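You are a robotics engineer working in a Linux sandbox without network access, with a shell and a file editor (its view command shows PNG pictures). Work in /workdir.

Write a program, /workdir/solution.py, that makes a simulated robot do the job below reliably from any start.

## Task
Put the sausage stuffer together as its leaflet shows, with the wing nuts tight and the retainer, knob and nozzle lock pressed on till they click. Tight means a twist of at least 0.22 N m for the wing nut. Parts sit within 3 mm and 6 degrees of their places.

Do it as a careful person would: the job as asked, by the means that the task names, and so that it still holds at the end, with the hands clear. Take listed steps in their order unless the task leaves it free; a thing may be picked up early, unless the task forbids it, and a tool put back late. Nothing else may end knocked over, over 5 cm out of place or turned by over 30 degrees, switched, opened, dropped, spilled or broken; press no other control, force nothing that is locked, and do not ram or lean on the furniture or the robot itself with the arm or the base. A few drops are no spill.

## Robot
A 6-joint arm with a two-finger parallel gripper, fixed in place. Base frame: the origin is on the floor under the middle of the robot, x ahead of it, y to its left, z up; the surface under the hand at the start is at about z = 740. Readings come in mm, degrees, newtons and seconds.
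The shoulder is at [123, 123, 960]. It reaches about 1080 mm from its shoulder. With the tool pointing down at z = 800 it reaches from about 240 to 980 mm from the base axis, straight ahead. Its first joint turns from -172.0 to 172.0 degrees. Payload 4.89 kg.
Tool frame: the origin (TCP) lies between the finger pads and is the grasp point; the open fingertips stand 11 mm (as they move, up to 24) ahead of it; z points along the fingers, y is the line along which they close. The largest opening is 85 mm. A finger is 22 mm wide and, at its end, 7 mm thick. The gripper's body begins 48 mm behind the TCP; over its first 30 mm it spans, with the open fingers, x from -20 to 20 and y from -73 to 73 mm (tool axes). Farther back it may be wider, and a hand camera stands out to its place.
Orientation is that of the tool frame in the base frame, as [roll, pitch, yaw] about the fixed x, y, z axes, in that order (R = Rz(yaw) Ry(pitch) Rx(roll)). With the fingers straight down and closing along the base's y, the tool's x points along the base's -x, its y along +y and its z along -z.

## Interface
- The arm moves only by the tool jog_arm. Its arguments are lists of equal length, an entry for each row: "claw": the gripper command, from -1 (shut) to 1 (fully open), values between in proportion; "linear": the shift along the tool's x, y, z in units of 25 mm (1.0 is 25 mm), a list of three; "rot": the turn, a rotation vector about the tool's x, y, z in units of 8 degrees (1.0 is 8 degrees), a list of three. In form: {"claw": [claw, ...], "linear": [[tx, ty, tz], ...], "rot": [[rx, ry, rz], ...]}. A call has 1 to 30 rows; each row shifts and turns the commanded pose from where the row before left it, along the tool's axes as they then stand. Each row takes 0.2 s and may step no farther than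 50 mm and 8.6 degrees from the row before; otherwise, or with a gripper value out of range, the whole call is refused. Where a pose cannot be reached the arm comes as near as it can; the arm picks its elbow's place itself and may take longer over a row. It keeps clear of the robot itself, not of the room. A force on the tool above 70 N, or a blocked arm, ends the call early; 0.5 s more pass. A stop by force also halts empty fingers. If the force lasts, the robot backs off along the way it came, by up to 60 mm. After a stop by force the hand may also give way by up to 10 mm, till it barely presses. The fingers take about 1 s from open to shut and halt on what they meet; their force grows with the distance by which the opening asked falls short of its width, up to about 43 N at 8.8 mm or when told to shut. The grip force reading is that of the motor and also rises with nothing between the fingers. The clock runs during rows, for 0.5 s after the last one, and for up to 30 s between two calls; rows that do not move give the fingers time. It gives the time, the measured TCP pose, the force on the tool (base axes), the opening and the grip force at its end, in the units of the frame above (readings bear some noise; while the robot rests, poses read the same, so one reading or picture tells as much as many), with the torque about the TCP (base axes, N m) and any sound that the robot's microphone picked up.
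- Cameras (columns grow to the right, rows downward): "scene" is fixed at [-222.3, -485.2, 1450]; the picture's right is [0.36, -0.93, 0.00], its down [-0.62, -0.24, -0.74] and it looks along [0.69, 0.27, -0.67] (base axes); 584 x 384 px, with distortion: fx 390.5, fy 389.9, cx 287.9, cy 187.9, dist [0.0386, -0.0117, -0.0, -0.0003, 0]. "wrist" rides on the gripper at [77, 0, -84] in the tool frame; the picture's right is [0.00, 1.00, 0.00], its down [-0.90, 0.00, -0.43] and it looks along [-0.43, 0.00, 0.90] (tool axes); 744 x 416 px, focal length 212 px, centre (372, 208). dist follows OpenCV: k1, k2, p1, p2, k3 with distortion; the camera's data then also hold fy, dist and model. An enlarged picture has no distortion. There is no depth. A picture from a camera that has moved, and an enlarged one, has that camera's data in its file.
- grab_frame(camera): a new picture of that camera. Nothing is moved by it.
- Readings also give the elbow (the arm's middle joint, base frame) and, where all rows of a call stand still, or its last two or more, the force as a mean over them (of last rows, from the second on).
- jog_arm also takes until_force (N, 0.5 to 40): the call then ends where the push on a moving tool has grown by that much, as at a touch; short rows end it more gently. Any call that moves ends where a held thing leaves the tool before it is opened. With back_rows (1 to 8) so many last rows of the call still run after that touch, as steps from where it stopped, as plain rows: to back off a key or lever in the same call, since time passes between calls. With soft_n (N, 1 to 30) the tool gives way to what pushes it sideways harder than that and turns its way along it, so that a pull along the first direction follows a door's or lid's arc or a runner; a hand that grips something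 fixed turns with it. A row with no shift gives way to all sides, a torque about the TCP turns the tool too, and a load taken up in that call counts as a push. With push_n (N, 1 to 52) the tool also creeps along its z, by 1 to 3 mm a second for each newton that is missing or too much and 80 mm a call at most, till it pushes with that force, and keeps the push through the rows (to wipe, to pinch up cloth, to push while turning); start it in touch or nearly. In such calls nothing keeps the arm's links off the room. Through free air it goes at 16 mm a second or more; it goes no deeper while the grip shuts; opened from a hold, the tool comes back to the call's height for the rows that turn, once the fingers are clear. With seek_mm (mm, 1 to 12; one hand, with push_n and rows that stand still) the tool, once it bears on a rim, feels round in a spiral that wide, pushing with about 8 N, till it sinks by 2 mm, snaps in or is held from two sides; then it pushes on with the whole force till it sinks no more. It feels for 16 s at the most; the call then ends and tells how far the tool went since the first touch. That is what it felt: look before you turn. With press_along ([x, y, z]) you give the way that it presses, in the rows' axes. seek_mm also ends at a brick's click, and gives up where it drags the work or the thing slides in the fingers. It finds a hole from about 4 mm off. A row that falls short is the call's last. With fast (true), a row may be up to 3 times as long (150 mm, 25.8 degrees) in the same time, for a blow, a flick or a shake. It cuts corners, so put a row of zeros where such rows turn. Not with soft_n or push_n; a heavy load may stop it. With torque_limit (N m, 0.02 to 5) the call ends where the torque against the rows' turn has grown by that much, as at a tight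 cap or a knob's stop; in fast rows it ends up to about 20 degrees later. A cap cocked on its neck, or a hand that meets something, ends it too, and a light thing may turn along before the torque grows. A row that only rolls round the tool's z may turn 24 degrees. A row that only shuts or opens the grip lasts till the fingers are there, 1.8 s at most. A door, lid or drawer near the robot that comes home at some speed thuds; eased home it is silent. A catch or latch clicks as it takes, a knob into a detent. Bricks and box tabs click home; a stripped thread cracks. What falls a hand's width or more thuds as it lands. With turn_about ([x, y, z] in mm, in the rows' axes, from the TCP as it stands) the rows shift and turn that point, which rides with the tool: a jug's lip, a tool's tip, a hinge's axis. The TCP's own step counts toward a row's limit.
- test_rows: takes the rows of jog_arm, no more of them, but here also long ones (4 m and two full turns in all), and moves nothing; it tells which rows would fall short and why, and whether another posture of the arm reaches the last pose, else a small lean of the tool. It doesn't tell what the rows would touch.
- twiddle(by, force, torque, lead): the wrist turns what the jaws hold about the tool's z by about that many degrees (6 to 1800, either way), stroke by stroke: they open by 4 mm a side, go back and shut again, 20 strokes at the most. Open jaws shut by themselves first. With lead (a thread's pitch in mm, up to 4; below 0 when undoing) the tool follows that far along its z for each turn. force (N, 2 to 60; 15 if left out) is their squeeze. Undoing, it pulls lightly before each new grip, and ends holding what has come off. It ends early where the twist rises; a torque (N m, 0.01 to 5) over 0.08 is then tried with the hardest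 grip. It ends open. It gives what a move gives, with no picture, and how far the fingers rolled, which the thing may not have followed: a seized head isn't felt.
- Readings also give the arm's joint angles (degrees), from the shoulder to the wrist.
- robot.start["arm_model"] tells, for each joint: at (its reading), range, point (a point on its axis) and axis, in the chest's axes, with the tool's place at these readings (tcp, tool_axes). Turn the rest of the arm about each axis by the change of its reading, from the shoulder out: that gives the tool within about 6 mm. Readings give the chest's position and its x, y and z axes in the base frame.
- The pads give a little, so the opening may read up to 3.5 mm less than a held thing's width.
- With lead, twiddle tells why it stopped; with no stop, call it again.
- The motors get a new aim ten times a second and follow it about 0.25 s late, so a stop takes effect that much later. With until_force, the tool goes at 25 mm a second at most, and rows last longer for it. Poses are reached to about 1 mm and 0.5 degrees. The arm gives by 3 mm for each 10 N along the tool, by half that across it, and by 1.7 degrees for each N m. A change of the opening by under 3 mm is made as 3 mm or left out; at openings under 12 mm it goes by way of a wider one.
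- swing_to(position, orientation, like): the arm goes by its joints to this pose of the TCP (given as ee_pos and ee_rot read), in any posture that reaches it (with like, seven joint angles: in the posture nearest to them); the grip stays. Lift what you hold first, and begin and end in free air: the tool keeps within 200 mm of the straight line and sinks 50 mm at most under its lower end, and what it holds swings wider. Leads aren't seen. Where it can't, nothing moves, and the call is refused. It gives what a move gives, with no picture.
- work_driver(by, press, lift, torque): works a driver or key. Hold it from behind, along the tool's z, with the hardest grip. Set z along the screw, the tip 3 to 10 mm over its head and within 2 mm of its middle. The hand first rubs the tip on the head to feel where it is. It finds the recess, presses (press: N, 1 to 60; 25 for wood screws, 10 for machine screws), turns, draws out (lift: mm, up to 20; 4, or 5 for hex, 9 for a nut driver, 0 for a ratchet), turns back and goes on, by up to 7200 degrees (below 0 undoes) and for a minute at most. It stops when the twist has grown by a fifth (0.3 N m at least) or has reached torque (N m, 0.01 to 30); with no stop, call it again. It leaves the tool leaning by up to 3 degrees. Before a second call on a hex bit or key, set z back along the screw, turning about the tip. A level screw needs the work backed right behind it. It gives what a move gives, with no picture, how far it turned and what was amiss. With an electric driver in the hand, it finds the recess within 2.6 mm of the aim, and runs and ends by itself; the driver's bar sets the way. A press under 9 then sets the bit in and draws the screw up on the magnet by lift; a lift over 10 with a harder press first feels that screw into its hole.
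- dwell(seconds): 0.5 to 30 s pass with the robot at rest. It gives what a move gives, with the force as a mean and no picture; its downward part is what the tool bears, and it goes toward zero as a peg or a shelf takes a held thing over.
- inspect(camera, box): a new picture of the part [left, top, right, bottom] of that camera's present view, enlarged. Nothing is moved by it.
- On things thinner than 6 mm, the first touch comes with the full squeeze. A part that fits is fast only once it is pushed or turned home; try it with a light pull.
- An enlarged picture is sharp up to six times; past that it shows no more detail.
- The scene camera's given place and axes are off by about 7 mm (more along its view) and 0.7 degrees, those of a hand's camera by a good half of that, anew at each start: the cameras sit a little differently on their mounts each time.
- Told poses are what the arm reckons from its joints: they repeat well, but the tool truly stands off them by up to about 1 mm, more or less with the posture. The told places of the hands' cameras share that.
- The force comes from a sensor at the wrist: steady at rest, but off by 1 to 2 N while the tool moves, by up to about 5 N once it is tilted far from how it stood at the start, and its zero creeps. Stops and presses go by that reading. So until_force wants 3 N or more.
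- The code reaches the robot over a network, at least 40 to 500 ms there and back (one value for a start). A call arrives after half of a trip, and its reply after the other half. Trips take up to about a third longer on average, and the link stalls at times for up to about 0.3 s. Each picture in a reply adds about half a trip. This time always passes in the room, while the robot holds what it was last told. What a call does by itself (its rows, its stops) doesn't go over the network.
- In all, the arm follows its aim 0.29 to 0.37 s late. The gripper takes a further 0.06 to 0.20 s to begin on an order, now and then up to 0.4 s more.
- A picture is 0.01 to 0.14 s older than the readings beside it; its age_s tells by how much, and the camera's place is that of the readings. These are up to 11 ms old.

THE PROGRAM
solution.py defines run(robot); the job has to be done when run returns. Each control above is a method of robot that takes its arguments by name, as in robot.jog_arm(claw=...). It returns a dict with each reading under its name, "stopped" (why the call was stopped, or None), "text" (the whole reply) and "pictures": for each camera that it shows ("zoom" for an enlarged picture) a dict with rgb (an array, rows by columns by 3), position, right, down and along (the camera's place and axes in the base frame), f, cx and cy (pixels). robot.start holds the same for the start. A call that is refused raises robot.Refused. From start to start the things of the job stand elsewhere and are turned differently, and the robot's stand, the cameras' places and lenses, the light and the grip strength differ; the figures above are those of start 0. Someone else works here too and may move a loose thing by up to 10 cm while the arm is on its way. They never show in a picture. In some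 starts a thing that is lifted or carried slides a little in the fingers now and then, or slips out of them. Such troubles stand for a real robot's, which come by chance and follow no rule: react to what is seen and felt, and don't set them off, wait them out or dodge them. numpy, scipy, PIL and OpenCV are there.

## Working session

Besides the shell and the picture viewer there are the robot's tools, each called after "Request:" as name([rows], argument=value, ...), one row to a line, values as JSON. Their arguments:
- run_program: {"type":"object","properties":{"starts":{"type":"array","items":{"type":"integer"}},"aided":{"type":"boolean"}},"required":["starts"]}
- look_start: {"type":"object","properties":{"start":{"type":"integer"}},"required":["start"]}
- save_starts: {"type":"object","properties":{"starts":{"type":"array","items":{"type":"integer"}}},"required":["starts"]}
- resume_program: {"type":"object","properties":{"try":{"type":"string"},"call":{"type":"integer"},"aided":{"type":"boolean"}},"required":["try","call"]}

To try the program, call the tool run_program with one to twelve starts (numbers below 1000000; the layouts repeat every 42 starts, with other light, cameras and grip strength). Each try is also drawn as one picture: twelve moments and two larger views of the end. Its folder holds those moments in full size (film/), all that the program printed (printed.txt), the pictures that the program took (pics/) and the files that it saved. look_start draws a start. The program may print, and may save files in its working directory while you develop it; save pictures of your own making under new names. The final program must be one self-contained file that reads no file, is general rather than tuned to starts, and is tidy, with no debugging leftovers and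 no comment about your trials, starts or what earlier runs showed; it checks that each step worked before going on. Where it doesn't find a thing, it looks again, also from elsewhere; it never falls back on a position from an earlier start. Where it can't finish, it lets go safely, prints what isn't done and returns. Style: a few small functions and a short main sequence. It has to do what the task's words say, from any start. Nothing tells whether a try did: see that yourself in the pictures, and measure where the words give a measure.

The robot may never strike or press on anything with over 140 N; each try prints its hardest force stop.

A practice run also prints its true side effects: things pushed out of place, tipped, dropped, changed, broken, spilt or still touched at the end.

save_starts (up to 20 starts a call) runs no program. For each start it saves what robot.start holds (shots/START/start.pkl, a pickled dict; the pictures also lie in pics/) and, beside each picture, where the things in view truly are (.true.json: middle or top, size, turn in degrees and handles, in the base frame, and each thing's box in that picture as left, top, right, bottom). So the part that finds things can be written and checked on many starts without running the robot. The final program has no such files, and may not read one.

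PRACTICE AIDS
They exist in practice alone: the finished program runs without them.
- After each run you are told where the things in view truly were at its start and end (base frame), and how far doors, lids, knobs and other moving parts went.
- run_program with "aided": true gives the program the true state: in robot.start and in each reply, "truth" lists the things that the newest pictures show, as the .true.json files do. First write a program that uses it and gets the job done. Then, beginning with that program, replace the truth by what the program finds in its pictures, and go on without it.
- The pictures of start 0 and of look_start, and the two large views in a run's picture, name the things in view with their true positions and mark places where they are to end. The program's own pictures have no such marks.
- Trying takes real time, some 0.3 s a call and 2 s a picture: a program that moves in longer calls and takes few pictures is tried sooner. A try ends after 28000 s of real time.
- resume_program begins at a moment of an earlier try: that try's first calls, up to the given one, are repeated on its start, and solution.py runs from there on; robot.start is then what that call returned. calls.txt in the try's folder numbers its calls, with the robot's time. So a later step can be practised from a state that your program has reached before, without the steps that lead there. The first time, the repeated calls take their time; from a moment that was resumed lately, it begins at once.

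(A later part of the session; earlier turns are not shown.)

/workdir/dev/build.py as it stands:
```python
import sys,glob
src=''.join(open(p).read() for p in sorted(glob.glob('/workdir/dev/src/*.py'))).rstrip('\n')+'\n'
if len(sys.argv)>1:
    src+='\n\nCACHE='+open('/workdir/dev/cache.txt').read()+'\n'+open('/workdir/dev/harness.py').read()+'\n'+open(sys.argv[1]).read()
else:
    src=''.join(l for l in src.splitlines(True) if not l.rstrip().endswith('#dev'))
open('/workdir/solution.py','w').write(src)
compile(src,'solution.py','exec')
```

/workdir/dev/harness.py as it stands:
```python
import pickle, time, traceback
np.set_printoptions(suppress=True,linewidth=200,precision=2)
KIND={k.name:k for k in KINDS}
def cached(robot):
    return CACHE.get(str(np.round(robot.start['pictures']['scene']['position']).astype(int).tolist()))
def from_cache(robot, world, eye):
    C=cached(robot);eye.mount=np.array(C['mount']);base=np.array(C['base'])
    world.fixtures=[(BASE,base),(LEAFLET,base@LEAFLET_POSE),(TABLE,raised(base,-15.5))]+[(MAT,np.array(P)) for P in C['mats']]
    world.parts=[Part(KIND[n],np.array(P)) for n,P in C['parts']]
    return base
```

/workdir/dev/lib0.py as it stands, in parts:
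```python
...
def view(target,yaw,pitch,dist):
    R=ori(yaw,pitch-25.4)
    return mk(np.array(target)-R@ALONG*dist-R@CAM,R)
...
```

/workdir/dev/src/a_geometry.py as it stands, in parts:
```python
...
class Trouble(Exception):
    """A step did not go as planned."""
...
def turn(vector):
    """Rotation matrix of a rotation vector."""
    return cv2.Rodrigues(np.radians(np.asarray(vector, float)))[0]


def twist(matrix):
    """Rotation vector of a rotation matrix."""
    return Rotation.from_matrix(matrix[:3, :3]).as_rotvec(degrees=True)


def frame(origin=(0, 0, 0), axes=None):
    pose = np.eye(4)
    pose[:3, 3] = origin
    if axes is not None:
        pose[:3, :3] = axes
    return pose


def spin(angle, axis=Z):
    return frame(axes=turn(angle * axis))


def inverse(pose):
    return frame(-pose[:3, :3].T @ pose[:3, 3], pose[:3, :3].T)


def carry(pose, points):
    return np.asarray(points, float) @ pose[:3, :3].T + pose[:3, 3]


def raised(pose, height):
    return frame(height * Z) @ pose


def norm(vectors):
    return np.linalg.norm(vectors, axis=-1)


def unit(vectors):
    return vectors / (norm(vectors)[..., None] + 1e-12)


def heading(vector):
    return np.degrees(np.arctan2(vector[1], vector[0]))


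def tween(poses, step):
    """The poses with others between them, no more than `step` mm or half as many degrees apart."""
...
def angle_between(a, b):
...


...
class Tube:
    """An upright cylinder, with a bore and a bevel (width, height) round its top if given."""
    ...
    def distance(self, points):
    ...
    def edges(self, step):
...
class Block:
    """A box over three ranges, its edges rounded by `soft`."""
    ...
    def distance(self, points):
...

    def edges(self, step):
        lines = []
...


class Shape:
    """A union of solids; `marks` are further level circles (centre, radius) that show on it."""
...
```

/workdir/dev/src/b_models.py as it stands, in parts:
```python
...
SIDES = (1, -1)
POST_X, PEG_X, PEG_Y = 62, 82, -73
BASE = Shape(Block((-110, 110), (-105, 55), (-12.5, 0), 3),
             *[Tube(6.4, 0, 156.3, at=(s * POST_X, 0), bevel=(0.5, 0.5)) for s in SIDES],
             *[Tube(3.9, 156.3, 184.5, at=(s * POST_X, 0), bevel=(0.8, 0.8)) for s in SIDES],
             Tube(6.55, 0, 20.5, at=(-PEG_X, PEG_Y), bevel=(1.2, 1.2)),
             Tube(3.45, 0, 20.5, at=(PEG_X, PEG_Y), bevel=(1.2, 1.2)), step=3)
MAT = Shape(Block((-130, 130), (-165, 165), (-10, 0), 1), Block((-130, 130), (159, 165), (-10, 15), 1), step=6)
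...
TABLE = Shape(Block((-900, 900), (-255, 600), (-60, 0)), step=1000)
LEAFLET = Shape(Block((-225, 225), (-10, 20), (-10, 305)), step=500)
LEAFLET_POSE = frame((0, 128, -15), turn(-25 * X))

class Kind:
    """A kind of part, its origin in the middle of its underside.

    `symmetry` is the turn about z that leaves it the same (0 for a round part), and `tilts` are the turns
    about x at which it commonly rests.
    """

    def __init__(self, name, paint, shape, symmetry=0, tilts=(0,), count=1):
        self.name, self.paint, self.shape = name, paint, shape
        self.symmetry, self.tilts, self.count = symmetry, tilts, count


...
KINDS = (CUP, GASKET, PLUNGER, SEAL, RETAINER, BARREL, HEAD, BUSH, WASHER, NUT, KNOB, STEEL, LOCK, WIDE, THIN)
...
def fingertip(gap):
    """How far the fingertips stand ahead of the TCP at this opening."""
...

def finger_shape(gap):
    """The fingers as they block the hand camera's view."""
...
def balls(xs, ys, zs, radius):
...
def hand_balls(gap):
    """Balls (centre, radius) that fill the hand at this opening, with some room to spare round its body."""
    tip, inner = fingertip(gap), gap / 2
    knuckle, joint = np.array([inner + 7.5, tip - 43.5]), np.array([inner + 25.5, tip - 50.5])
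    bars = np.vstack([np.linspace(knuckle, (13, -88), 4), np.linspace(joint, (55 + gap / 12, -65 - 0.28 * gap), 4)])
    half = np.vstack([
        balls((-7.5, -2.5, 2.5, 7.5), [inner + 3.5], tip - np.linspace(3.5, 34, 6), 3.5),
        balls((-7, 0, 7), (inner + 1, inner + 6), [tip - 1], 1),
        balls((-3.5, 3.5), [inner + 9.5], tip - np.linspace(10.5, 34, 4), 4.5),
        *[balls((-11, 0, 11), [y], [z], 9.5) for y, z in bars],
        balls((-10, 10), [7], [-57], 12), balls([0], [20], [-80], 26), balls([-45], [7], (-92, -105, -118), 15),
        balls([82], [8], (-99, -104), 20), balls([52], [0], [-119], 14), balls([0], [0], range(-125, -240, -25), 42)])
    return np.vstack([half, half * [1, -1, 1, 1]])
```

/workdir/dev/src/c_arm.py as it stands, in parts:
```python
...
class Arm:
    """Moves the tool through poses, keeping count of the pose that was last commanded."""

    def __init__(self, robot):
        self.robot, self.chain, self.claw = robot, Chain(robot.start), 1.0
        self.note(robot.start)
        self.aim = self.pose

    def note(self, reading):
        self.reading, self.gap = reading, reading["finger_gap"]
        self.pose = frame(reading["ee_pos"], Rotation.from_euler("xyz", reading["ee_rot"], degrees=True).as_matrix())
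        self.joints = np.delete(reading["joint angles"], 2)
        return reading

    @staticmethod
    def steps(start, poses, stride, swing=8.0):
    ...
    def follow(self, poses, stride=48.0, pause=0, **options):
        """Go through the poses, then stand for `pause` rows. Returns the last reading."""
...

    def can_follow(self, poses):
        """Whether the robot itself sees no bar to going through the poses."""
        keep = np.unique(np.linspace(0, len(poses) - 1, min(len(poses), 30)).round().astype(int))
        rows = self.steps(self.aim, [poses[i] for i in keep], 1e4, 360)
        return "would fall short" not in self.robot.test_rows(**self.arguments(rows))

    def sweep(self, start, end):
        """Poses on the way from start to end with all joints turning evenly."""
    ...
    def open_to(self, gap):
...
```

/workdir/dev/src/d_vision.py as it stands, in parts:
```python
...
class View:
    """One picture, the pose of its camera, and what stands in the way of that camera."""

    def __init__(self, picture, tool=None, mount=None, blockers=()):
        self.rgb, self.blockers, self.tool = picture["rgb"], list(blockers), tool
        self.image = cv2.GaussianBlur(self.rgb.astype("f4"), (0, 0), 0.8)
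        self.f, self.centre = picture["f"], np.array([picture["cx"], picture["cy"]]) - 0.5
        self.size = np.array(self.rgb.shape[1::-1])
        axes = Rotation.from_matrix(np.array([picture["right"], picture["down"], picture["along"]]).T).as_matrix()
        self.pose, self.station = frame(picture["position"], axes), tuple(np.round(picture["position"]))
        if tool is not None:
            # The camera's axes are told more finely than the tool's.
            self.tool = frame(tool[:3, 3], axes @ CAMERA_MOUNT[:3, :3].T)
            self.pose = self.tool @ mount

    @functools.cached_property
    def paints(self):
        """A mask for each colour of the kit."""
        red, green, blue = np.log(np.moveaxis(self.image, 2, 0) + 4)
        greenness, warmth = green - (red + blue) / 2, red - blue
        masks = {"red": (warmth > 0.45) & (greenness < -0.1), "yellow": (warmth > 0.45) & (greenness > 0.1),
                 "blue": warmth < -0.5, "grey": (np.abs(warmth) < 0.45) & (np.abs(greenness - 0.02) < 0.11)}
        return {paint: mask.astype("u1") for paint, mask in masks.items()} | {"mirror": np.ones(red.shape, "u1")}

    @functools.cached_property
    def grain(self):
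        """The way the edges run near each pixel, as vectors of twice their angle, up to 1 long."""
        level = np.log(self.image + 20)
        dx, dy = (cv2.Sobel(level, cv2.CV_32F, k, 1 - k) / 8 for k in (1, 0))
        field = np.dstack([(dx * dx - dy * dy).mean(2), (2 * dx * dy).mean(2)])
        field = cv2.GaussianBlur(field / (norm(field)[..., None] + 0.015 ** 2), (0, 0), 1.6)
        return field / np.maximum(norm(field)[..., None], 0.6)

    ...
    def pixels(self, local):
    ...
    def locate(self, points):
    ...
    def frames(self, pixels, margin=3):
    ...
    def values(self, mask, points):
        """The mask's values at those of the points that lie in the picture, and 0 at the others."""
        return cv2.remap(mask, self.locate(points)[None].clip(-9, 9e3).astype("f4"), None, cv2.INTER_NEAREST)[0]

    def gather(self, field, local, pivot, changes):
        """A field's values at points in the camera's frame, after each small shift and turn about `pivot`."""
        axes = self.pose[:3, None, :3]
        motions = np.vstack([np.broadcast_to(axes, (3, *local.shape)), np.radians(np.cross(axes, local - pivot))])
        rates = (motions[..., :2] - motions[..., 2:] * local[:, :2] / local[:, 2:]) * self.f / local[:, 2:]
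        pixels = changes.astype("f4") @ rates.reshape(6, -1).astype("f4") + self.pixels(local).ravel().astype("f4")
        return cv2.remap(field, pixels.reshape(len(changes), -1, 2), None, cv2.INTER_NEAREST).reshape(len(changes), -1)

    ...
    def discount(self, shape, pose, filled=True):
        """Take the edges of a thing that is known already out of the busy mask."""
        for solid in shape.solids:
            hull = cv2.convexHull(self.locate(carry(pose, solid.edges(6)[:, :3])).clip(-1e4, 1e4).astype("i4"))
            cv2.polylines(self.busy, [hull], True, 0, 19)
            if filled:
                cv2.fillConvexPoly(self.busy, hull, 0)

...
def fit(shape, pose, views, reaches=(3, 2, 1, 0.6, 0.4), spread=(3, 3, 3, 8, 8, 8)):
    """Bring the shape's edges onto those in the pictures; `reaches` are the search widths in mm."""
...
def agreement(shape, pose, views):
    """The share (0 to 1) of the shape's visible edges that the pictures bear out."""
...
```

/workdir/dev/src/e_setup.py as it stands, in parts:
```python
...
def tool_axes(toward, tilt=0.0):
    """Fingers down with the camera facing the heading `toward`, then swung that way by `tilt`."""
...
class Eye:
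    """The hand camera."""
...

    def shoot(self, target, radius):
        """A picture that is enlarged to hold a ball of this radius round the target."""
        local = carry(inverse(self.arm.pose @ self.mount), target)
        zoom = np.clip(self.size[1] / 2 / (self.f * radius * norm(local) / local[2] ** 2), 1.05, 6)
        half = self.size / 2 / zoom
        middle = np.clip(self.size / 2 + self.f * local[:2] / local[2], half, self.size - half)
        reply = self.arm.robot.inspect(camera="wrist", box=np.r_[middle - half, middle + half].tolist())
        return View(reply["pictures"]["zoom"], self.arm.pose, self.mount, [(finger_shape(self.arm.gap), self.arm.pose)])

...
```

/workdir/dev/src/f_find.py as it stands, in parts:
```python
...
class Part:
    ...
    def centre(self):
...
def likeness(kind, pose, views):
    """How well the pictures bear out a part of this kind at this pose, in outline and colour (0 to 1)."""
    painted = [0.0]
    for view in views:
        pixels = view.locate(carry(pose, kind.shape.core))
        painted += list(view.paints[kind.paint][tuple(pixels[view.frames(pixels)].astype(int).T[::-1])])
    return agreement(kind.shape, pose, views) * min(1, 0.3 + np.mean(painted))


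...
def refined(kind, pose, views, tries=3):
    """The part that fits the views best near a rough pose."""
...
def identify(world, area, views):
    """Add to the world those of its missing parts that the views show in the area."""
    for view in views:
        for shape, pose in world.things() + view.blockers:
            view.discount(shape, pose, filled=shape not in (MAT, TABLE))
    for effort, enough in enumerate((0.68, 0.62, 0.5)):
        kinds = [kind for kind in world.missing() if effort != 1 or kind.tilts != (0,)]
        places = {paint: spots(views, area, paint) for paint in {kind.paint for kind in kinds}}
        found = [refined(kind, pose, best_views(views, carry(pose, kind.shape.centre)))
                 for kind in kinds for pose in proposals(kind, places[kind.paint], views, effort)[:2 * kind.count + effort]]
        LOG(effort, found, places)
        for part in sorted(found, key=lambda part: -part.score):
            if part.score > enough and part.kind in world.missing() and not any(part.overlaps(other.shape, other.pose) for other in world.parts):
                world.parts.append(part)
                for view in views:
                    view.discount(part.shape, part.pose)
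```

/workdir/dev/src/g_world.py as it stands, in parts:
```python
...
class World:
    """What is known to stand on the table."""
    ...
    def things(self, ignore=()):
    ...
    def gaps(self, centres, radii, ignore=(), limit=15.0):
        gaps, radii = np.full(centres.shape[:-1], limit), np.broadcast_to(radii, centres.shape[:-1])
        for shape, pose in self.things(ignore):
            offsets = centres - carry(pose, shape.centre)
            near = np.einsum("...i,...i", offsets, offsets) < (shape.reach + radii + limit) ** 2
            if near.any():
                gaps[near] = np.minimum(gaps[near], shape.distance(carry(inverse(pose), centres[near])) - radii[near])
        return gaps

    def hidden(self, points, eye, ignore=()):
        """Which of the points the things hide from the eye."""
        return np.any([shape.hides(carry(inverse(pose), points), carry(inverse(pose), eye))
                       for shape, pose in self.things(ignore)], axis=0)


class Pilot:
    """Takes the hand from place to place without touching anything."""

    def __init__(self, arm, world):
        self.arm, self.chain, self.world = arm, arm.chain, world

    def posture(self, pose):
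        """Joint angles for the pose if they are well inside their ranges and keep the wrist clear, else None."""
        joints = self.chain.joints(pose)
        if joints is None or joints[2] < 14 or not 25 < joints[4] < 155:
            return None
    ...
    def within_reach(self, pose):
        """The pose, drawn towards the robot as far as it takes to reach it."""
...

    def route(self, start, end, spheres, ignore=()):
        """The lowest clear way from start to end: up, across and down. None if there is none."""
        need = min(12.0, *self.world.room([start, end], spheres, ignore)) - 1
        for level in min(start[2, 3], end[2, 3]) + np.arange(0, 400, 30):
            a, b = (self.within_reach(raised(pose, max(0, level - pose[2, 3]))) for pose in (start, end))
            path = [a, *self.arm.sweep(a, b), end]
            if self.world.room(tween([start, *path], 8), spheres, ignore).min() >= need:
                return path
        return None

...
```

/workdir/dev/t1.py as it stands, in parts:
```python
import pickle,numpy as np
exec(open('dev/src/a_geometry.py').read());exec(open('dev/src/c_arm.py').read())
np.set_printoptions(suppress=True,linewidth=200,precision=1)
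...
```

```bash
cd /workdir/dev
python - <<'EOF'
p='src/b_models.py';s=open(p).read()
a=s.index('class Kind:');b=s.index('KINDS = ')
s=s[:a]+'''class Pinch:
    """Two opposite faces of a part, `width` apart, from `low` to `high` along its axis.

    The line between the faces lies square to one of the `headings` and passes through `at`.
    """

    def __init__(self, width, low, high, headings=(0,), at=(0, 0)):
        self.width, self.low, self.high, self.headings, self.at = width, low, high, headings, at


class Kind:
    """A kind of part, its origin in the middle of its underside.

    `symmetry` is the turn about z that leaves it the same (0 for a round part), `tilts` are the turns about x
    at which it commonly rests, and `squeeze` is how far under its width the fingers are told to close.
    """

    def __init__(self, name, paint, shape, pinches, symmetry=0, tilts=(0,), count=1, squeeze=10):
        self.name, self.paint, self.shape, self.pinches = name, paint, shape, pinches
        self.symmetry, self.tilts, self.count, self.squeeze = symmetry, tilts, count, squeeze

    def variants(self, pose):
        """The poses at which the part would look the same."""
        if not self.symmetry:
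            pose = pose @ spin(heading(pose[2, :2]))
        return [pose @ spin(angle) for angle in range(0, 360, self.symmetry or 15)]


def nozzle(name, radius, length, tilts):
    shape = Shape(Tube(15, 0, 3, radius - 2.1), Tube(radius, 3, length, radius - 2.1))
    return Kind(name, "grey", shape, [Pinch(2 * radius, 3, length)], tilts=tilts)


CUP = Kind("outlet cup", "grey", Shape(
    Tube(29.3, 0, 32), Tube(29.3, 32, 48, 26.8), Block((-18.7, 18.7), (-49.5, -20), (0, 31.5)),
    *[Block((s * 16, s * 18.7), (-58, -49.5), (0, 31.5)) for s in SIDES],
    *[Block((s * 11, s * 18.7), (-58, -54.5), (0, 31.5)) for s in SIDES],
    Tube(3, 31.5, 43, at=(0, -42), bevel=(0.7, 0.7)), marks=[((0, 0, 32), 10.9)]),
    [Pinch(58.6, 0, 48, range(0, 360, 15))], symmetry=360)
GASKET = Kind("gasket", "red", Shape(Tube(26, 0, 5, 17)), [Pinch(52, 0, 5)], squeeze=3)
PLUNGER = Kind("plunger", "grey", Shape(Tube(23, 0, 8), Tube(14, 8, 12.3), Tube(6, 12.3, 178)), [Pinch(12, 13, 178)])
SEAL = Kind("piston seal", "blue", Shape(Tube(23, 0, 6, 14.5)), [Pinch(46, 0, 6)], squeeze=2)
RETAINER = Kind("retainer disc", "grey", Shape(Tube(22, 0, 11, 6.2, bevel=(1.7, 1.7))), [Pinch(44, 0, 9.3)],
                tilts=(0, 24))
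BARREL = Kind("barrel", "mirror", Shape(Tube(26, 0, 120, 24)), [Pinch(52, 0, 120)])
HEAD = Kind("cross head", "red", Shape(Block((-78, 78), (-24, 24), (0, 12)), marks=[
    ((0, 0, 12), 10.1), *[((s * POST_X, 0, 12), 4.6) for s in SIDES]]), [Pinch(48, 0, 12)], symmetry=180)
BUSH = Kind("guide bush", "yellow", Shape(Tube(9.55, 0, 10, 6.6), Tube(15, 10, 21, 6.6)), [Pinch(30, 10, 21)],
            tilts=range(0, 181, 30))
WASHER = Kind("washer", "grey", Shape(Tube(12, 0, 3, 4.7), step=1), [Pinch(24, 0, 3)], count=2)
NUT = Kind("wing nut", "grey", Shape(Tube(8.5, 0, 11.5, 4.2), *[
    Block((s * 6, s * 19), (-2.5, 2.5), (4, 21), 1.5) for s in SIDES], step=1),
    [Pinch(38, 5, 20, (66, 78, 90, 102, 114))], symmetry=180, tilts=(0, 90), count=2)
KNOB = Kind("palm knob", "grey", Shape(Tube(12.75, 0, 19), Tube(21, 19, 37, bevel=(7, 6))), [Pinch(42, 19, 31)],
            tilts=(0, 65, 90))
STEEL = nozzle("steel nozzle", 8.3, 75, (85, 100))
LOCK = Kind("nozzle lock", "yellow", Shape(Block((-19, 19), (-16, 9), (0, 16)), marks=[((0, 0, 16), 3.3)]),
            [Pinch(38, 0, 16, (90, 270), at=(0, -3.5))], symmetry=360)
WIDE = nozzle("wide nozzle", 9.5, 85, (0, 94))
THIN = nozzle("thin nozzle", 6.2, 65, (0, 98))
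'''+s[b:]
s=s.replace("- 32.3\n","- 32.7\n")
s=s.replace("balls((-7, 0, 7), (inner + 1, inner + 6), [tip - 1], 1),","balls((-9.5, -3, 3, 9.5), (inner + 1.5, inner + 5.5), [tip - 1.5], 1.5),")
open(p,'w').write(s)

p='src/c_arm.py';s=open(p).read()
s=s.replace('''    """Moves the tool through poses, keeping count of the pose that was last commanded."""
''','''    """Moves the tool through poses. `aim` is the pose last commanded, and `load` the part held at `hold`."""
''')
s=s.replace('''        self.note(robot.start)
        self.aim = self.pose
''','''        self.load = self.hold = None
        self.note(robot.start)
        self.aim = self.pose
''')
s=s.replace('''        self.joints = np.delete(reading["joint angles"], 2)
''','''        self.joints = np.delete(reading["joint angles"], 2)
        if self.load:
            self.load.pose = self.pose @ self.hold
''')
s=s.replace('''    def can_follow(''','''    def shift(self, offset, **options):
        """Move by the offset from where the tool really is."""
        self.aim = frame(self.pose[:3, 3], self.aim[:3, :3])
        return self.follow([frame(offset) @ self.aim], **options)

    def settle(self, place, point=0 * Z):
        """Bring a point that rides with the tool as near to the place as the arm's small steps allow."""
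        for tolerance in (0.3, 0.4, 0.5, 0.6):
            miss = place - carry(self.pose, point)
            if norm(miss * [1, 1, 0.7]) > tolerance:
                self.shift(miss, pause=2)

    def can_follow(''')
open(p,'w').write(s)

p='src/d_vision.py';s=open(p).read()
s=s.replace('''    """One picture, the pose of its camera, and what stands in the way of that camera."""

    def __init__(self, picture, tool=None, mount=None, blockers=()):
        self.rgb, self.blockers, self.tool = picture["rgb"], list(blockers), tool
''','''    """One picture, the pose of its camera, and what stands in the way of that camera.

    Masks and coarse matching work on a copy that is shrunk to suit things at `distance`.
    """

    def __init__(self, picture, tool=None, mount=None, blockers=(), distance=1e4):
        self.rgb, self.blockers, self.tool = picture["rgb"], list(blockers), tool
        self.shrink = min(1.0, 1.8 * distance / picture["f"])
''')
s=s.replace('''    @functools.cached_property
    def paints(self):
        """A mask for each colour of the kit."""
        red, green, blue = np.log(np.moveaxis(self.image, 2, 0) + 4)
''','''    @functools.cached_property
    def small(self):
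        shrunk = cv2.resize(self.rgb.astype("f4"), None, fx=self.shrink, fy=self.shrink, interpolation=cv2.INTER_AREA)
        return cv2.GaussianBlur(shrunk, (0, 0), 0.8)

    @functools.cached_property
    def paints(self):
        """A mask for each colour of the kit."""
        red, green, blue = np.log(np.moveaxis(self.small, 2, 0) + 4)
''')
s=s.replace("level = np.log(self.image + 20)","level = np.log(self.small + 20)")
s=s.replace("cv2.remap(mask, self.locate(points)[None].clip(-9, 9e3).astype(\"f4\")","cv2.remap(mask, (self.shrink * self.locate(points))[None].clip(-9, 9e3).astype(\"f4\")")
s=s.replace('''        return cv2.remap(field, pixels.reshape(len(changes), -1, 2), None, cv2.INTER_NEAREST).reshape(len(changes), -1)''','''        pixels *= self.shrink
        return cv2.remap(field, pixels.reshape(len(changes), -1, 2), None, cv2.INTER_NEAREST).reshape(len(changes), -1)''')
s=s.replace('''            hull = cv2.convexHull(self.locate(carry(pose, solid.edges(6)[:, :3])).clip(-1e4, 1e4).astype("i4"))''','''            pixels = self.shrink * self.locate(carry(pose, solid.edges(6)[:, :3]))
            hull = cv2.convexHull(pixels.clip(-1e4, 1e4).astype("i4"))''')
open(p,'w').write(s)

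p='src/f_find.py';s=open(p).read()
s=s.replace('''        pixels = view.locate(carry(pose, kind.shape.core))
        painted += list(view.paints[kind.paint][tuple(pixels[view.frames(pixels)].astype(int).T[::-1])])
''','''        core = carry(pose, kind.shape.core)
        painted += list(view.values(view.paints[kind.paint], core)[view.frames(view.locate(core))])
''')
s=s.replace("        LOG(effort, found, places)\n","        LOG(effort, found, places)  #dev\n")
open(p,'w').write(s)

p='src/e_setup.py';s=open(p).read()
s=s.replace('''    def shoot(self, target, radius):
        """A picture that is enlarged to hold a ball of this radius round the target."""''','''    def shoot(self, target, radius, blockers=()):
        """A picture that is enlarged to hold a ball of this radius round the target."""''')
s=s.replace('''        return View(reply["pictures"]["zoom"], self.arm.pose, self.mount, [(finger_shape(self.arm.gap), self.arm.pose)])''','''        blockers = [(finger_shape(self.arm.gap), self.arm.pose), *blockers]
        return View(reply["pictures"]["zoom"], self.arm.pose, self.mount, blockers, norm(local))''')
open(p,'w').write(s)

p='src/g_world.py';s=open(p).read()
a=s.index('    def route(')
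s=s[:a]+'''    def room(self, poses, limit=15.0):
        """The room round the hand and its load at each of the poses."""
        spheres, load = hand_balls(round(self.arm.gap)), self.arm.load
        if load:
            points = np.vstack([load.shape.skin[::5], np.linspace(0, 2 * load.shape.centre[2] * Z, 12)])
            spheres = np.vstack([spheres, np.c_[carry(self.arm.hold, points), np.ones(len(points))]])
        return self.world.room(poses, spheres, [load], limit)

    def above(self, pose):
        """The lowest pose straight over this one from which the hand is free to move sideways."""
        heights = np.arange(0, 320, 4)
        tight = heights[self.room([raised(pose, height) for height in heights]) < 13]
        return raised(pose, max(tight, default=-4) + 4)

    def route(self, start, end):
        """The lowest clear way from start to end: up, across and down. None if there is none."""
        for level in min(start[2, 3], end[2, 3]) + np.arange(0, 400, 25):
            a, b = (self.within_reach(raised(pose, max(0, level - pose[2, 3]))) for pose in (start, end))
            path = [a, *self.arm.sweep(a, b), end]
            if self.room(tween([start, *path], 8)).min() > 10:
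                return path
        return None

    def travel(self, end):
        """Rise clear, go to the pose, which lies in free air, and come to rest there. Returns whether there was a way."""
        start = self.above(self.arm.aim)
        path = self.route(start, end) if self.posture(end) is not None else None
        if path is None or not self.arm.can_follow([start, *path]):
            return False
        if self.arm.follow([start, *path], pause=3)["stopped"]:
            raise Trouble(f"the arm was stopped on its way: {self.arm.reading['stopped']}")
        return True
'''
a=s.index('    def hidden(');b=s.index('\n\nclass Pilot')
s=s[:a].rstrip()+'\n'+s[b:]
open(p,'w').write(s)
EOF
cat > src/h_grasp.py <<'EOF'


# ---------------------------------------------------------------- choosing a grip

SLACK = 10


@functools.cache
def grips(kind):
    """Ways to hold the kind: the tool's poses in the part's frame, the widths, the costs and the levers of gravity."""
    found = []
    for pinch in kind.pinches:
        tip, length = fingertip(pinch.width), pinch.high - pinch.low
        line = np.outer(np.linspace(pinch.low, pinch.high, 60), Z)
        heights = np.linspace(pinch.low, pinch.high, 7 if length < 50 else 15)[1:]
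        for swing, height, offset, depth in itertools.product(range(-174, 181, 6), heights, (-7, 0, 7), (3, 7, 12)):
            axes = tool_axes(0, swing)
            grip = frame(height * Z - axes @ (offset, 0, tip - depth), axes)
            across, _, along = carry(inverse(grip), line).T
            touch = line[(np.abs(across) < 10) & (tip - 36 < along) & (along < tip), 2]
            cost = 12 / (length * len(touch) / len(line)) + abs(offset) / 20
            lever = abs(touch.mean() - kind.shape.core[:, 2].mean())
            found += [(frame([*pinch.at, 0]) @ spin(angle) @ grip, pinch.width, cost, lever) for angle in pinch.headings]
    return [np.array(column) for column in zip(*found)]


def awkwardness(tools):
    """The cost of tool poses that are tilted, or that have one finger higher than the other."""
    tilt, lean = np.degrees(np.arccos(np.clip(-tools[..., 2, 2], -1, 1))), np.degrees(np.arcsin(tools[..., 2, 1].clip(-1, 1)))
    return np.where((tilt < 75) & (np.abs(lean) < 25), (tilt / 45) ** 2 + (lean / 8) ** 2, np.inf)


class Plan:
    """Take a part with the tool at `pick`, where it is `width` wide, and bring it to `goal`."""

    def __init__(self, cost, width, start, pick, goal):
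        self.cost, self.width, self.start, self.pick, self.goal = cost, width, start, pick, goal


def easiest(pilot, part, tools, width, rise):
    """The cost and index of the best of these tool poses, each to be reached from `rise` above it."""
    opened, closed = hand_balls(round(width + SLACK)), hand_balls(round(width))
    costs = awkwardness(tools)
    live = np.flatnonzero(costs < np.inf)
    if len(live):
        room = pilot.world.room(tools[live], np.vstack([opened, closed]), [part], 4)
        costs[live] += np.where(room > 0.4, 1.5 / np.maximum(room, 0.4) - 1.5 / 4, np.inf)
    costs += np.array([norm(twist(inverse(pilot.arm.aim) @ tool)) if cost < np.inf else 0 for tool, cost in zip(tools, costs)]) / 600
    best = np.inf, None
    for index in np.argsort(costs):
        if costs[index] >= best[0]:
            break
        way = [raised(tools[index], height) for height in np.arange(10, rise + 15, 10)]
        room = pilot.world.room(way, opened, [part], 10).min()
        if room > 1 and all(pilot.posture(pose) is not None for pose in (tools[index], way[-1])):
            best = min(best, (costs[index] + 8 / room - 8 / 10, index), key=lambda entry: entry[0])
    return best


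def plan_grip(pilot, part, goals, rise):
    """The best plan that takes the part to one of the goals, lowering it by `rise` at the end. None if there is none."""
    poses, widths, costs, levers = grips(part.kind)
    starts, goals = np.array(part.kind.variants(part.pose)), np.array(goals)
    costs = costs + levers * max(norm(starts[0, :2, 2]), norm(goals[0, :2, 2])) / 25
    bounds = costs + sum(awkwardness(ends[:, None] @ poses).min(0) for ends in (starts, goals))
    plans = []
    for index in np.argsort(bounds):
        if bounds[index] >= min([plan.cost for plan in plans], default=np.inf) or len(plans) == 30:
            break
        grip, width = poses[index], widths[index]
        spheres = hand_balls(round(width + 2))
        if (part.shape.distance(carry(grip, spheres[:, :3])) < spheres[:, 3]).any():
            continue
        place_cost, place = easiest(pilot, part, goals @ grip, width, rise)
        if place is not None:
            pick_cost, pick = easiest(pilot, part, starts @ grip, width, 50)
            if pick is not None:
                plans.append(Plan(costs[index] + pick_cost + place_cost, width, starts[pick], starts[pick] @ grip, goals[place]))
    return min(plans, key=lambda plan: plan.cost, default=None)
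EOF
cat > off.py <<'EOF'
exec(open('/workdir/dev/load.py').read())
KIND={k.name:k for k in KINDS}
class FakeRobot:
    def __init__(s,i): s.start=pickle.load(open(f'/workdir/shots/{i}/start.pkl','rb'))
def offline(i):
    W=pickle.load(open(f'/workdir/dev/world{i}.pkl','rb'));arm=Arm(FakeRobot(i));world=World();base=W['base']
    world.fixtures=[(BASE,base),(LEAFLET,base@LEAFLET_POSE),(TABLE,raised(base,-15.5))]+[(MAT,P) for P in W['mats']]
    world.parts=[Part(KIND[n],P) for n,P in W['parts']]
    return arm,world,Pilot(arm,world),base
EOF
cat > t20.py <<'EOF'
exec(open('/workdir/dev/off.py').read())
STEPS=[(CUP,frame(),0,20),(GASKET,frame(32*Z),15,20),(PLUNGER,frame(37*Z),0,25),(SEAL,frame(45*Z),2,185),(RETAINER,frame(50*Z),0,180),(BARREL,frame(37*Z),0,190),(HEAD,frame(157*Z),0,70),(BUSH,frame(159*Z),0,70),
 (WASHER,frame((62,0,169)),4,25),(WASHER,frame((-62,0,169)),4,25),(NUT,frame((62,0,172)),10,20),(NUT,frame((-62,0,172)),10,20),(KNOB,frame(200*Z),0,30),(STEEL,frame((0,-50.5,17),turn(90*X)),0,45),(LOCK,frame((0,-42,32)),0,25),(WIDE,frame((-82,-73,0)),0,35),(THIN,frame((82,-73,0)),0,35)]
for i in map(int,sys.argv[1:]):
    arm,world,pilot,base=offline(i);done=[];print('start',i)
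    for p in world.parts:
        if p.pose[2,2]>.99 : p.pose=frame(p.pose[:3,3],turn(heading(p.pose[:3,0])*Z))
    for kind,G,drop,rise in STEPS:
        c=[p for p in world.parts if p.kind is kind and p not in done]
        if not c: continue
        p=c[0];t=time.time();G=base@G
        goals=kind.variants(raised(G,drop)) if kind is not NUT else [raised(G,drop)@spin(a) for a in range(0,360,15)]
        pl=plan_grip(pilot,p,goals,rise)
        if pl:
            g=inverse(pl.start)@pl.pick;pp=pl.goal@g;hb=hand_balls(round(pl.width));low=(carry(pl.pick,hb[:,:3])[:,2]-hb[:,3]).min()-carry(p.pose,p.shape.skin)[:,2].min()
            print(f"  {kind.name:14s} {time.time()-t:4.1f}s cost {pl.cost:4.1f} parttilt {angle_between(p.pose[:3,2],Z):3.0f} pick {angle_between(pl.pick[:3,2],-Z):3.0f} place {angle_between(pp[:3,2],-Z):3.0f} cam {heading(inverse(base)[:3,:3]@pp[:3,0]):4.0f} {'low ' if pp[2,0]<-.05 else 'high' if pp[2,0]>.05 else '    '} origin in tool {inverse(g)[:3,3].round(1)} tips over foot {low:.1f}",flush=True)
        else: print(f"  {kind.name:14s} {time.time()-t:4.1f}s NONE parttilt {angle_between(p.pose[:3,2],Z):3.0f}",flush=True)
        p.pose=G;done.append(p)
EOF
export OMP_NUM_THREADS=1; (timeout 500 python t20.py 3 > /tmp/a.txt 2>&1 &) ; timeout 500 python t20.py 0; sleep 10; cat /tmp/a.txt
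```

```text
start 0
  outlet cup      2.3s cost  0.8 parttilt   0 pick   0 place   0 cam  -45      origin in tool [ 7.  -0.  28.1] tips over foot 9.1
  gasket         10.9s NONE parttilt   0
  plunger         0.4s cost  0.4 parttilt   0 pick   0 place   0 cam  -51      origin in tool [  0.    0.  164.1] tips over foot 139.6
  piston seal    12.3s NONE parttilt   0
  retainer disc  10.9s cost  6.4 parttilt   0 pick  54 place  54 cam  -96 low  origin in tool [13.3 -0.  23.5] tips over foot -3.6
  barrel          3.5s cost  1.6 parttilt   0 pick  30 place  30 cam  -21 low  origin in tool [ 51.4   0.  102.6] tips over foot 91.8
  cross head      0.7s cost  1.9 parttilt   0 pick   0 place   0 cam   -0      origin in tool [ 0.   0.  26.3] tips over foot 5.0
  guide bush      2.0s cost  1.7 parttilt   0 pick   0 place   0 cam  -51      origin in tool [ 0.   0.  37.6] tips over foot 14.0
  washer          1.1s cost  4.2 parttilt   0 pick   0 place   0 cam  -51      origin in tool [ 0.   0.  23.5] tips over foot -0.5
  washer          0.5s cost  4.1 parttilt   0 pick   0 place   0 cam  -51      origin in tool [ 0.   0.  23.5] tips over foot -0.5
  wing nut       16.3s cost  5.1 parttilt  92 pick  20 place  72 cam  -45 low  origin in tool [ 7.3  0.  24.4] tips over foot 3.4
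  wing nut        8.2s cost  4.6 parttilt  93 pick  27 place  66 cam  -15 high origin in tool [-4.4 -0.  24.8] tips over foot 3.7
  palm knob       0.3s cost  1.0 parttilt   0 pick   0 place   0 cam  -51      origin in tool [ 0.   0.  31.2] tips over foot 9.0
  steel nozzle    0.6s cost  0.9 parttilt  96 pick  12 place   6 cam  -90 low  origin in tool [-33.7   0.   24.9] tips over foot 7.7
  nozzle lock     1.6s cost  2.3 parttilt   0 pick  24 place  24 cam  -90 low  origin in tool [ 1.1 -0.  30.9] tips over foot 3.9
  wide nozzle     1.0s cost  0.5 parttilt   0 pick   6 place   6 cam  -66 low  origin in tool [ 7.   0.  79.3] tips over foot 54.5
  thin nozzle     1.0s cost  0.4 parttilt   0 pick   6 place   6 cam  -21 low  origin in tool [ 3.6 -0.  51.3] tips over foot 26.0
start 3
  outlet cup      2.2s cost  1.1 parttilt   0 pick   0 place   0 cam -135      origin in tool [ 7.   0.  28.1] tips over foot 9.1
  gasket         10.8s NONE parttilt   0
  plunger         0.4s cost  0.3 parttilt   0 pick   0 place   0 cam  -49      origin in tool [  0.    0.  164.1] tips over foot 139.6
  piston seal    12.3s NONE parttilt   0
  retainer disc  10.2s cost  6.0 parttilt   0 pick  48 place  48 cam  -94 low  origin in tool [12.8 -0.  24.1] tips over foot 3.4
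  barrel          3.6s cost  1.6 parttilt   0 pick  30 place  30 cam  -19 low  origin in tool [ 51.4  -0.  102.6] tips over foot 91.8
  cross head      0.8s cost  1.9 parttilt   0 pick   0 place   0 cam    0      origin in tool [ 0.   0.  26.3] tips over foot 5.0
  guide bush      1.9s cost  1.7 parttilt   0 pick   0 place   0 cam  -49      origin in tool [ 0.   0.  35.8] tips over foot 12.2
  washer          0.7s cost  4.1 parttilt   0 pick   0 place   0 cam  -49      origin in tool [ 0.   0.  23.5] tips over foot -0.5
  washer          0.5s cost  4.1 parttilt   0 pick   0 place   0 cam  -49      origin in tool [ 0.   0.  23.5] tips over foot -0.5
  wing nut        1.6s cost  0.9 parttilt   0 pick   0 place   0 cam  -39      origin in tool [ 0.   0.  27.3] tips over foot 4.5
  wing nut       13.7s NONE parttilt 136
  palm knob       0.3s cost  1.0 parttilt   0 pick   0 place   0 cam  -49      origin in tool [ 0.   0.  31.2] tips over foot 9.0
  steel nozzle    0.5s cost  0.8 parttilt  96 pick  12 place   6 cam  -90 low  origin in tool [-33.7  -0.   24.9] tips over foot 7.6
  nozzle lock     2.0s cost  4.6 parttilt  25 pick  48 place  24 cam  -90 low  origin in tool [ 1.1 -0.  30.9] tips over foot 4.0
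  wide nozzle     3.3s cost  3.3 parttilt  94 pick  34 place  60 cam  -19 high origin in tool [-28.    0.   37.4] tips over foot 5.0
  thin nozzle     1.0s cost  0.4 parttilt   0 pick   6 place   6 cam  -19 low  origin in tool [ 3.1  0.  50.9] tips over foot 25.6
```

```bash
cd /workdir/dev; cat > t21.py <<'EOF'
exec(open('/workdir/dev/off.py').read())
arm,world,pilot,base=offline(0)
P={p.kind:p for p in world.parts};P[CUP].pose=base
part=P[GASKET];print(part.pose)
poses,widths,costs,levers=grips(GASKET)
for i in np.flatnonzero((np.abs(poses[:,2,2]+1)<1e-6)&(np.abs(poses[:,0,3])<1)):
    g=poses[i];goals=np.array(GASKET.variants(base@frame(47*Z)))
    print(g[:3,3],costs[i].round(1),easiest(pilot,part,goals@g,52,20),easiest(pilot,part,np.array(GASKET.variants(part.pose))@g,52,50))
EOF
OMP_NUM_THREADS=1 python t21.py | tail -12
```

```text
[-0.    0.   20.03] 2.4 (inf, None) (np.float64(0.02819915711285903), np.int64(7))
[-0.    0.   16.03] 2.4 (inf, None) (np.float64(0.1951314291729075), np.int64(10))
[-0.    0.   11.03] 2.4 (inf, None) (inf, None)
[-0.    0.   20.86] 2.6 (inf, None) (np.float64(0.02819915711285903), np.int64(7))
[-0.    0.   16.86] 2.4 (inf, None) (np.float64(0.11547694736919822), np.int64(12))
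[-0.    0.   11.86] 2.4 (inf, None) (inf, None)
[-0.   0.  21.7] 3.1 (inf, None) (np.float64(0.02819915711285903), np.int64(7))
[-0.   0.  17.7] 2.4 (inf, None) (np.float64(0.02819915711285903), np.int64(7))
[-0.   0.  12.7] 2.4 (inf, None) (inf, None)
[-0.    0.   22.53] 4.0 (inf, None) (np.float64(0.02819915711285903), np.int64(7))
[-0.    0.   18.53] 2.4 (inf, None) (np.float64(0.02819915711285903), np.int64(7))
[-0.    0.   13.53] 2.4 (inf, None) (inf, None)
```

```bash
cd /workdir/dev; cat >> t21.py <<'EOF'
g=frame(22.53*Z,tool_axes(0,0));T=goals@g
print(world.room(T,hand_balls(52),[part],4),world.room(T,hand_balls(62),[part],4))
b=hand_balls(52);gp=world.gaps(carry(T[3],b[:,:3]),b[:,3],[part]);print(b[gp.argmin()],carry(inverse(base)@T[3],b[gp.argmin(),:3]))
EOF
OMP_NUM_THREADS=1 python t21.py | tail -3
```

```text
[-0.    0.   13.53] 2.4 (inf, None) (inf, None)
[  0   0   0  -4  -3   0   0   0  -4 -11 -13  -2   0   0   0  -4  -3   0   0   0  -4 -11 -13  -2] [  4   4   0  -4  -3   0   4   4  -4 -11 -13  -2   4   4   0  -4  -3   0   4   4  -4 -11 -13  -2]
[  52.    0. -119.   14.] [-51.68   5.75 188.53]
```

```bash
cd /workdir/dev; python - <<'EOF'
p='src/g_world.py';s=open(p).read()
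s=s.replace("np.full(centres.shape[:-1], limit)","np.full(centres.shape[:-1], float(limit))")
open(p,'w').write(s)
p='src/h_grasp.py';s=open(p).read()
s=s.replace('''def awkwardness(tools):
    """The cost of tool poses that are tilted, or that have one finger higher than the other."""''','''def awkwardness(tools, steepest=70):
    """The cost of tool poses that are tilted, or that have one finger higher than the other."""''')
s=s.replace("(tilt < 75)","(tilt < steepest)")
s=s.replace("def plan_grip(pilot, part, goals, rise):","def plan_grip(pilot, part, goals, rise, steepest=70):")
s=s.replace("    bounds = costs + sum(awkwardness(ends[:, None] @ poses).min(0) for ends in (starts, goals))\n","    bounds = costs + awkwardness(starts[:, None] @ poses).min(0) + awkwardness(goals[:, None] @ poses, steepest).min(0)\n")
open(p,'w').write(s)
EOF
cat > src/i_hand.py <<'EOF'


# ---------------------------------------------------------------- handling parts

class Hand:
    """Looks at parts, picks them up and sets them down."""

    def __init__(self, robot):
        self.arm, self.world = Arm(robot), World()
        self.eye, self.pilot = Eye(self.arm), Pilot(self.arm, self.world)

    def picture(self, part):
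        blockers = [thing for thing in self.world.things([part]) if thing[0] not in (TABLE, LEAFLET)]
        return self.eye.shoot(part.centre, part.shape.reach + 10, blockers)

    def hover(self, pose):
        if not self.pilot.travel(self.pilot.above(pose)):
            raise Trouble("there is no clear way for the arm")

    def study(self, part):
        """Pictures of the part from either side of where the hand is, and from there."""
        home, views = self.arm.aim, []
        for shift in np.outer((60, -60), unit(home[:3, 1] * [1, 1, 0])):
            if self.pilot.travel(self.pilot.above(frame(shift) @ home)):
                views.append(self.picture(part))
        self.hover(home)
        return views + [self.picture(part)]

    def locate(self, part, views):
        """Bring the part's pose up to date from the views."""
        seen = refined(part.kind, part.pose, views)
        SEEN("locate", self, part, seen, views)  #dev
        if seen.score < 0.5:
            raise Lost(part)
        part.pose = seen.pose

    def take(self, part, plan):
        """Grip the part as planned and lift it."""
        arm = self.arm
        self.hover(plan.pick)
        arm.open_to(plan.width + SLACK)
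        if arm.follow([raised(plan.pick, 4)], stride=5, until_force=5)["stopped"]:
            raise Trouble(f"the fingers met something on their way to the {part.kind.name}")
        arm.shift(plan.pick[:3, 3] - arm.pose[:3, 3], stride=2, pause=2)
        arm.settle(plan.pick[:3, 3])
        PEEK("open", self, part)  #dev
        arm.open_to(plan.width - part.kind.squeeze)
        hold = inverse(arm.pose) @ plan.start
        hold[1, 3] = (inverse(plan.pick) @ plan.start)[1, 3]
        arm.load, arm.hold = part, hold
        arm.follow([], pause=1)
        PEEK("shut", self, part)  #dev
        arm.follow([raised(arm.aim, 15)], stride=5)
        self.hover(arm.aim)
        PEEK("lifted", self, part)  #dev

    def lower(self, goal):
        """Lower the held part on to the goal, trying round about where it meets a rim. Returns how far short it ends."""
        arm, part = self.arm, self.arm.load
        point, offsets = arm.hold[:3, 3], iter(PECKS)
        offset = next(offsets)
        while True:
            height = part.pose[2, 3] - goal[2, 3]
            arm.settle(goal[:3, 3] + offset + height * Z, point)
            leg = height + 1 if height < 25 else min(height - 12, 58)
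            stopped = arm.follow([raised(arm.aim, -leg)], stride=2, until_force=4)["stopped"]
            height = part.pose[2, 3] - goal[2, 3]
            LOG("  lower", round(height, 1), "off", part.pose[:2, 3] - goal[:2, 3], arm.reading["wrist_force"], arm.reading["torque"], stopped and stopped[:25], arm.reading.get("sound"))  #dev
            if height < 2:
                return height
            if stopped:
                offset = next(offsets, None)
                if offset is None:
                    return height
                arm.shift(3 * Z)

    def release(self, width):
        """Let go of the part and rise clear of it."""
        self.arm.load = None
        self.arm.open_to(width + SLACK)
        self.arm.follow([self.pilot.above(raised(self.arm.aim, 30))], stride=12)


class Lost(Trouble):
    def __init__(self, part):
        super().__init__(f"the {part.kind.name} is not where it was")
        self.part = part


PECKS = [0 * Z] + [radius * turn(angle * Z)[0] for radius, count in ((1, 6), (2, 10))
                   for angle in np.linspace(0, 360, count, endpoint=False)]
EOF
cat >> harness.py <<'EOF'
DUMP=[]
def LOG(*a): print(*a,flush=True)
def pack(v): return dict(rgb=v.rgb,f=v.f,centre=v.centre,pose=v.pose,tool=v.tool,shrink=v.shrink)
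def delta(a,b,tool,shape):
    R=tool[:3,:3]; return np.r_[R.T@(carry(b,shape.centre)-carry(a,shape.centre)), R.T@np.degrees(np.cross(a[:3,2],b[:3,2]))]
def truth_of(hand,part):
    T=[u for u in hand.arm.robot.last_truth if u['name']==part.kind.name] if hasattr(hand.arm.robot,'last_truth') else []
    return T
def SEEN(tag,hand,part,seen,views):
    LOG(f'  {tag} {part.kind.name} {seen.score:.2f} moved',seen.centre-part.centre,'tilt',round(angle_between(seen.pose[:3,2],Z),1),'at',carry(inverse(hand.world.fixtures[0][1]),seen.pose[:3,3]))
    DUMP.append((tag,part.kind.name,seen.pose,hand.arm.gap,[pack(v) for v in views]))
def PEEK(tag,hand,part):
    v=hand.picture(part);P=fit(part.shape,part.pose,[v],(2,1.2,.6,.4),(3,3,3,5,5,5))
    LOG(f'  peek {tag} {likeness(part.kind,P,[v]):.2f}',delta(part.pose,P,hand.arm.pose,part.shape),'gap',hand.arm.gap,hand.arm.reading['finger_force'])
    DUMP.append((tag,part.kind.name,part.pose,hand.arm.gap,[pack(v)]))
def dump(): pickle.dump(DUMP,open('dump.pkl','wb'))
EOF
cat > x_first.py <<'EOF'
def run(robot):
    hand=Hand(robot);arm,world,pilot=hand.arm,hand.world,hand.pilot;base=from_cache(robot,world,hand.eye)
    P={p.kind:p for p in world.parts};B=Part(Kind('base','red',BASE,[]),base)
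    STEPS=[(CUP,B,0,0,20,0),(GASKET,P[CUP],32,15,20,0),(PLUNGER,P[CUP],37,0,25,0),(SEAL,P[PLUNGER],8,2,185,0),(RETAINER,P[PLUNGER],14,0,180,30),(BARREL,P[CUP],37,0,190,0),(HEAD,B,157,0,70,0),(BUSH,P[PLUNGER],122,0,70,0)]
    try:
        for kind,T,z,drop,rise,press in STEPS:
            part=P[kind];LOG('==',kind.name,arm.reading['time'])
            def goals(): return kind.variants(frame(T.pose[:3,3]+(z+drop)*Z,base[:3,:3]))
            plan=plan_grip(pilot,part,goals(),rise)
            hand.hover(raised(plan.pick,40));arm.open_to(85)
            hand.locate(part,hand.study(part));plan=plan_grip(pilot,part,goals(),rise)
            g=inverse(plan.pick)@plan.start;LOG('  plan',round(plan.cost,1),'tilt',round(angle_between(plan.pick[:3,2],-Z)),'origin in tool',g[:3,3])
            hand.take(part,plan)
            hand.hover(plan.goal@inverse(g));PEEK('hover',hand,part)
            if T is not B:
                views=hand.study(T);Q=fit(T.shape,T.pose,views,(2,1.2,.6),(3,3,3,.5,.5,.5));SEEN('target',hand,T,Part(T.kind,Q,likeness(T.kind,Q,views)),views)
            else:
                v=hand.eye.shoot(plan.goal[:3,3],kind.shape.reach+35,world.things([part])[3:]+[(part.shape,part.pose)]);Q=fit(BASE,base,[v],(2,1.2,.6),(1,1,.2,.02,.02,.2));SEEN('target',hand,B,Part(B.kind,Q,agreement(BASE,Q,[v])),[v])
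            short=hand.lower(plan.goal)
            if press:
                r=arm.follow([raised(arm.aim,-15)],stride=1,until_force=press);LOG(r['text'],part.pose[2,3]-plan.goal[2,3]);arm.shift(Z*0)
            PEEK('down',hand,part)
            hand.release(plan.width);part.pose=raised(plan.goal,-drop);arm.open_to(85)
            try: hand.locate(part,hand.study(part))
            except Lost: pass
    except Exception: traceback.print_exc()
    dump()
EOF
python build.py x_first.py
```

```text
(no output)
```

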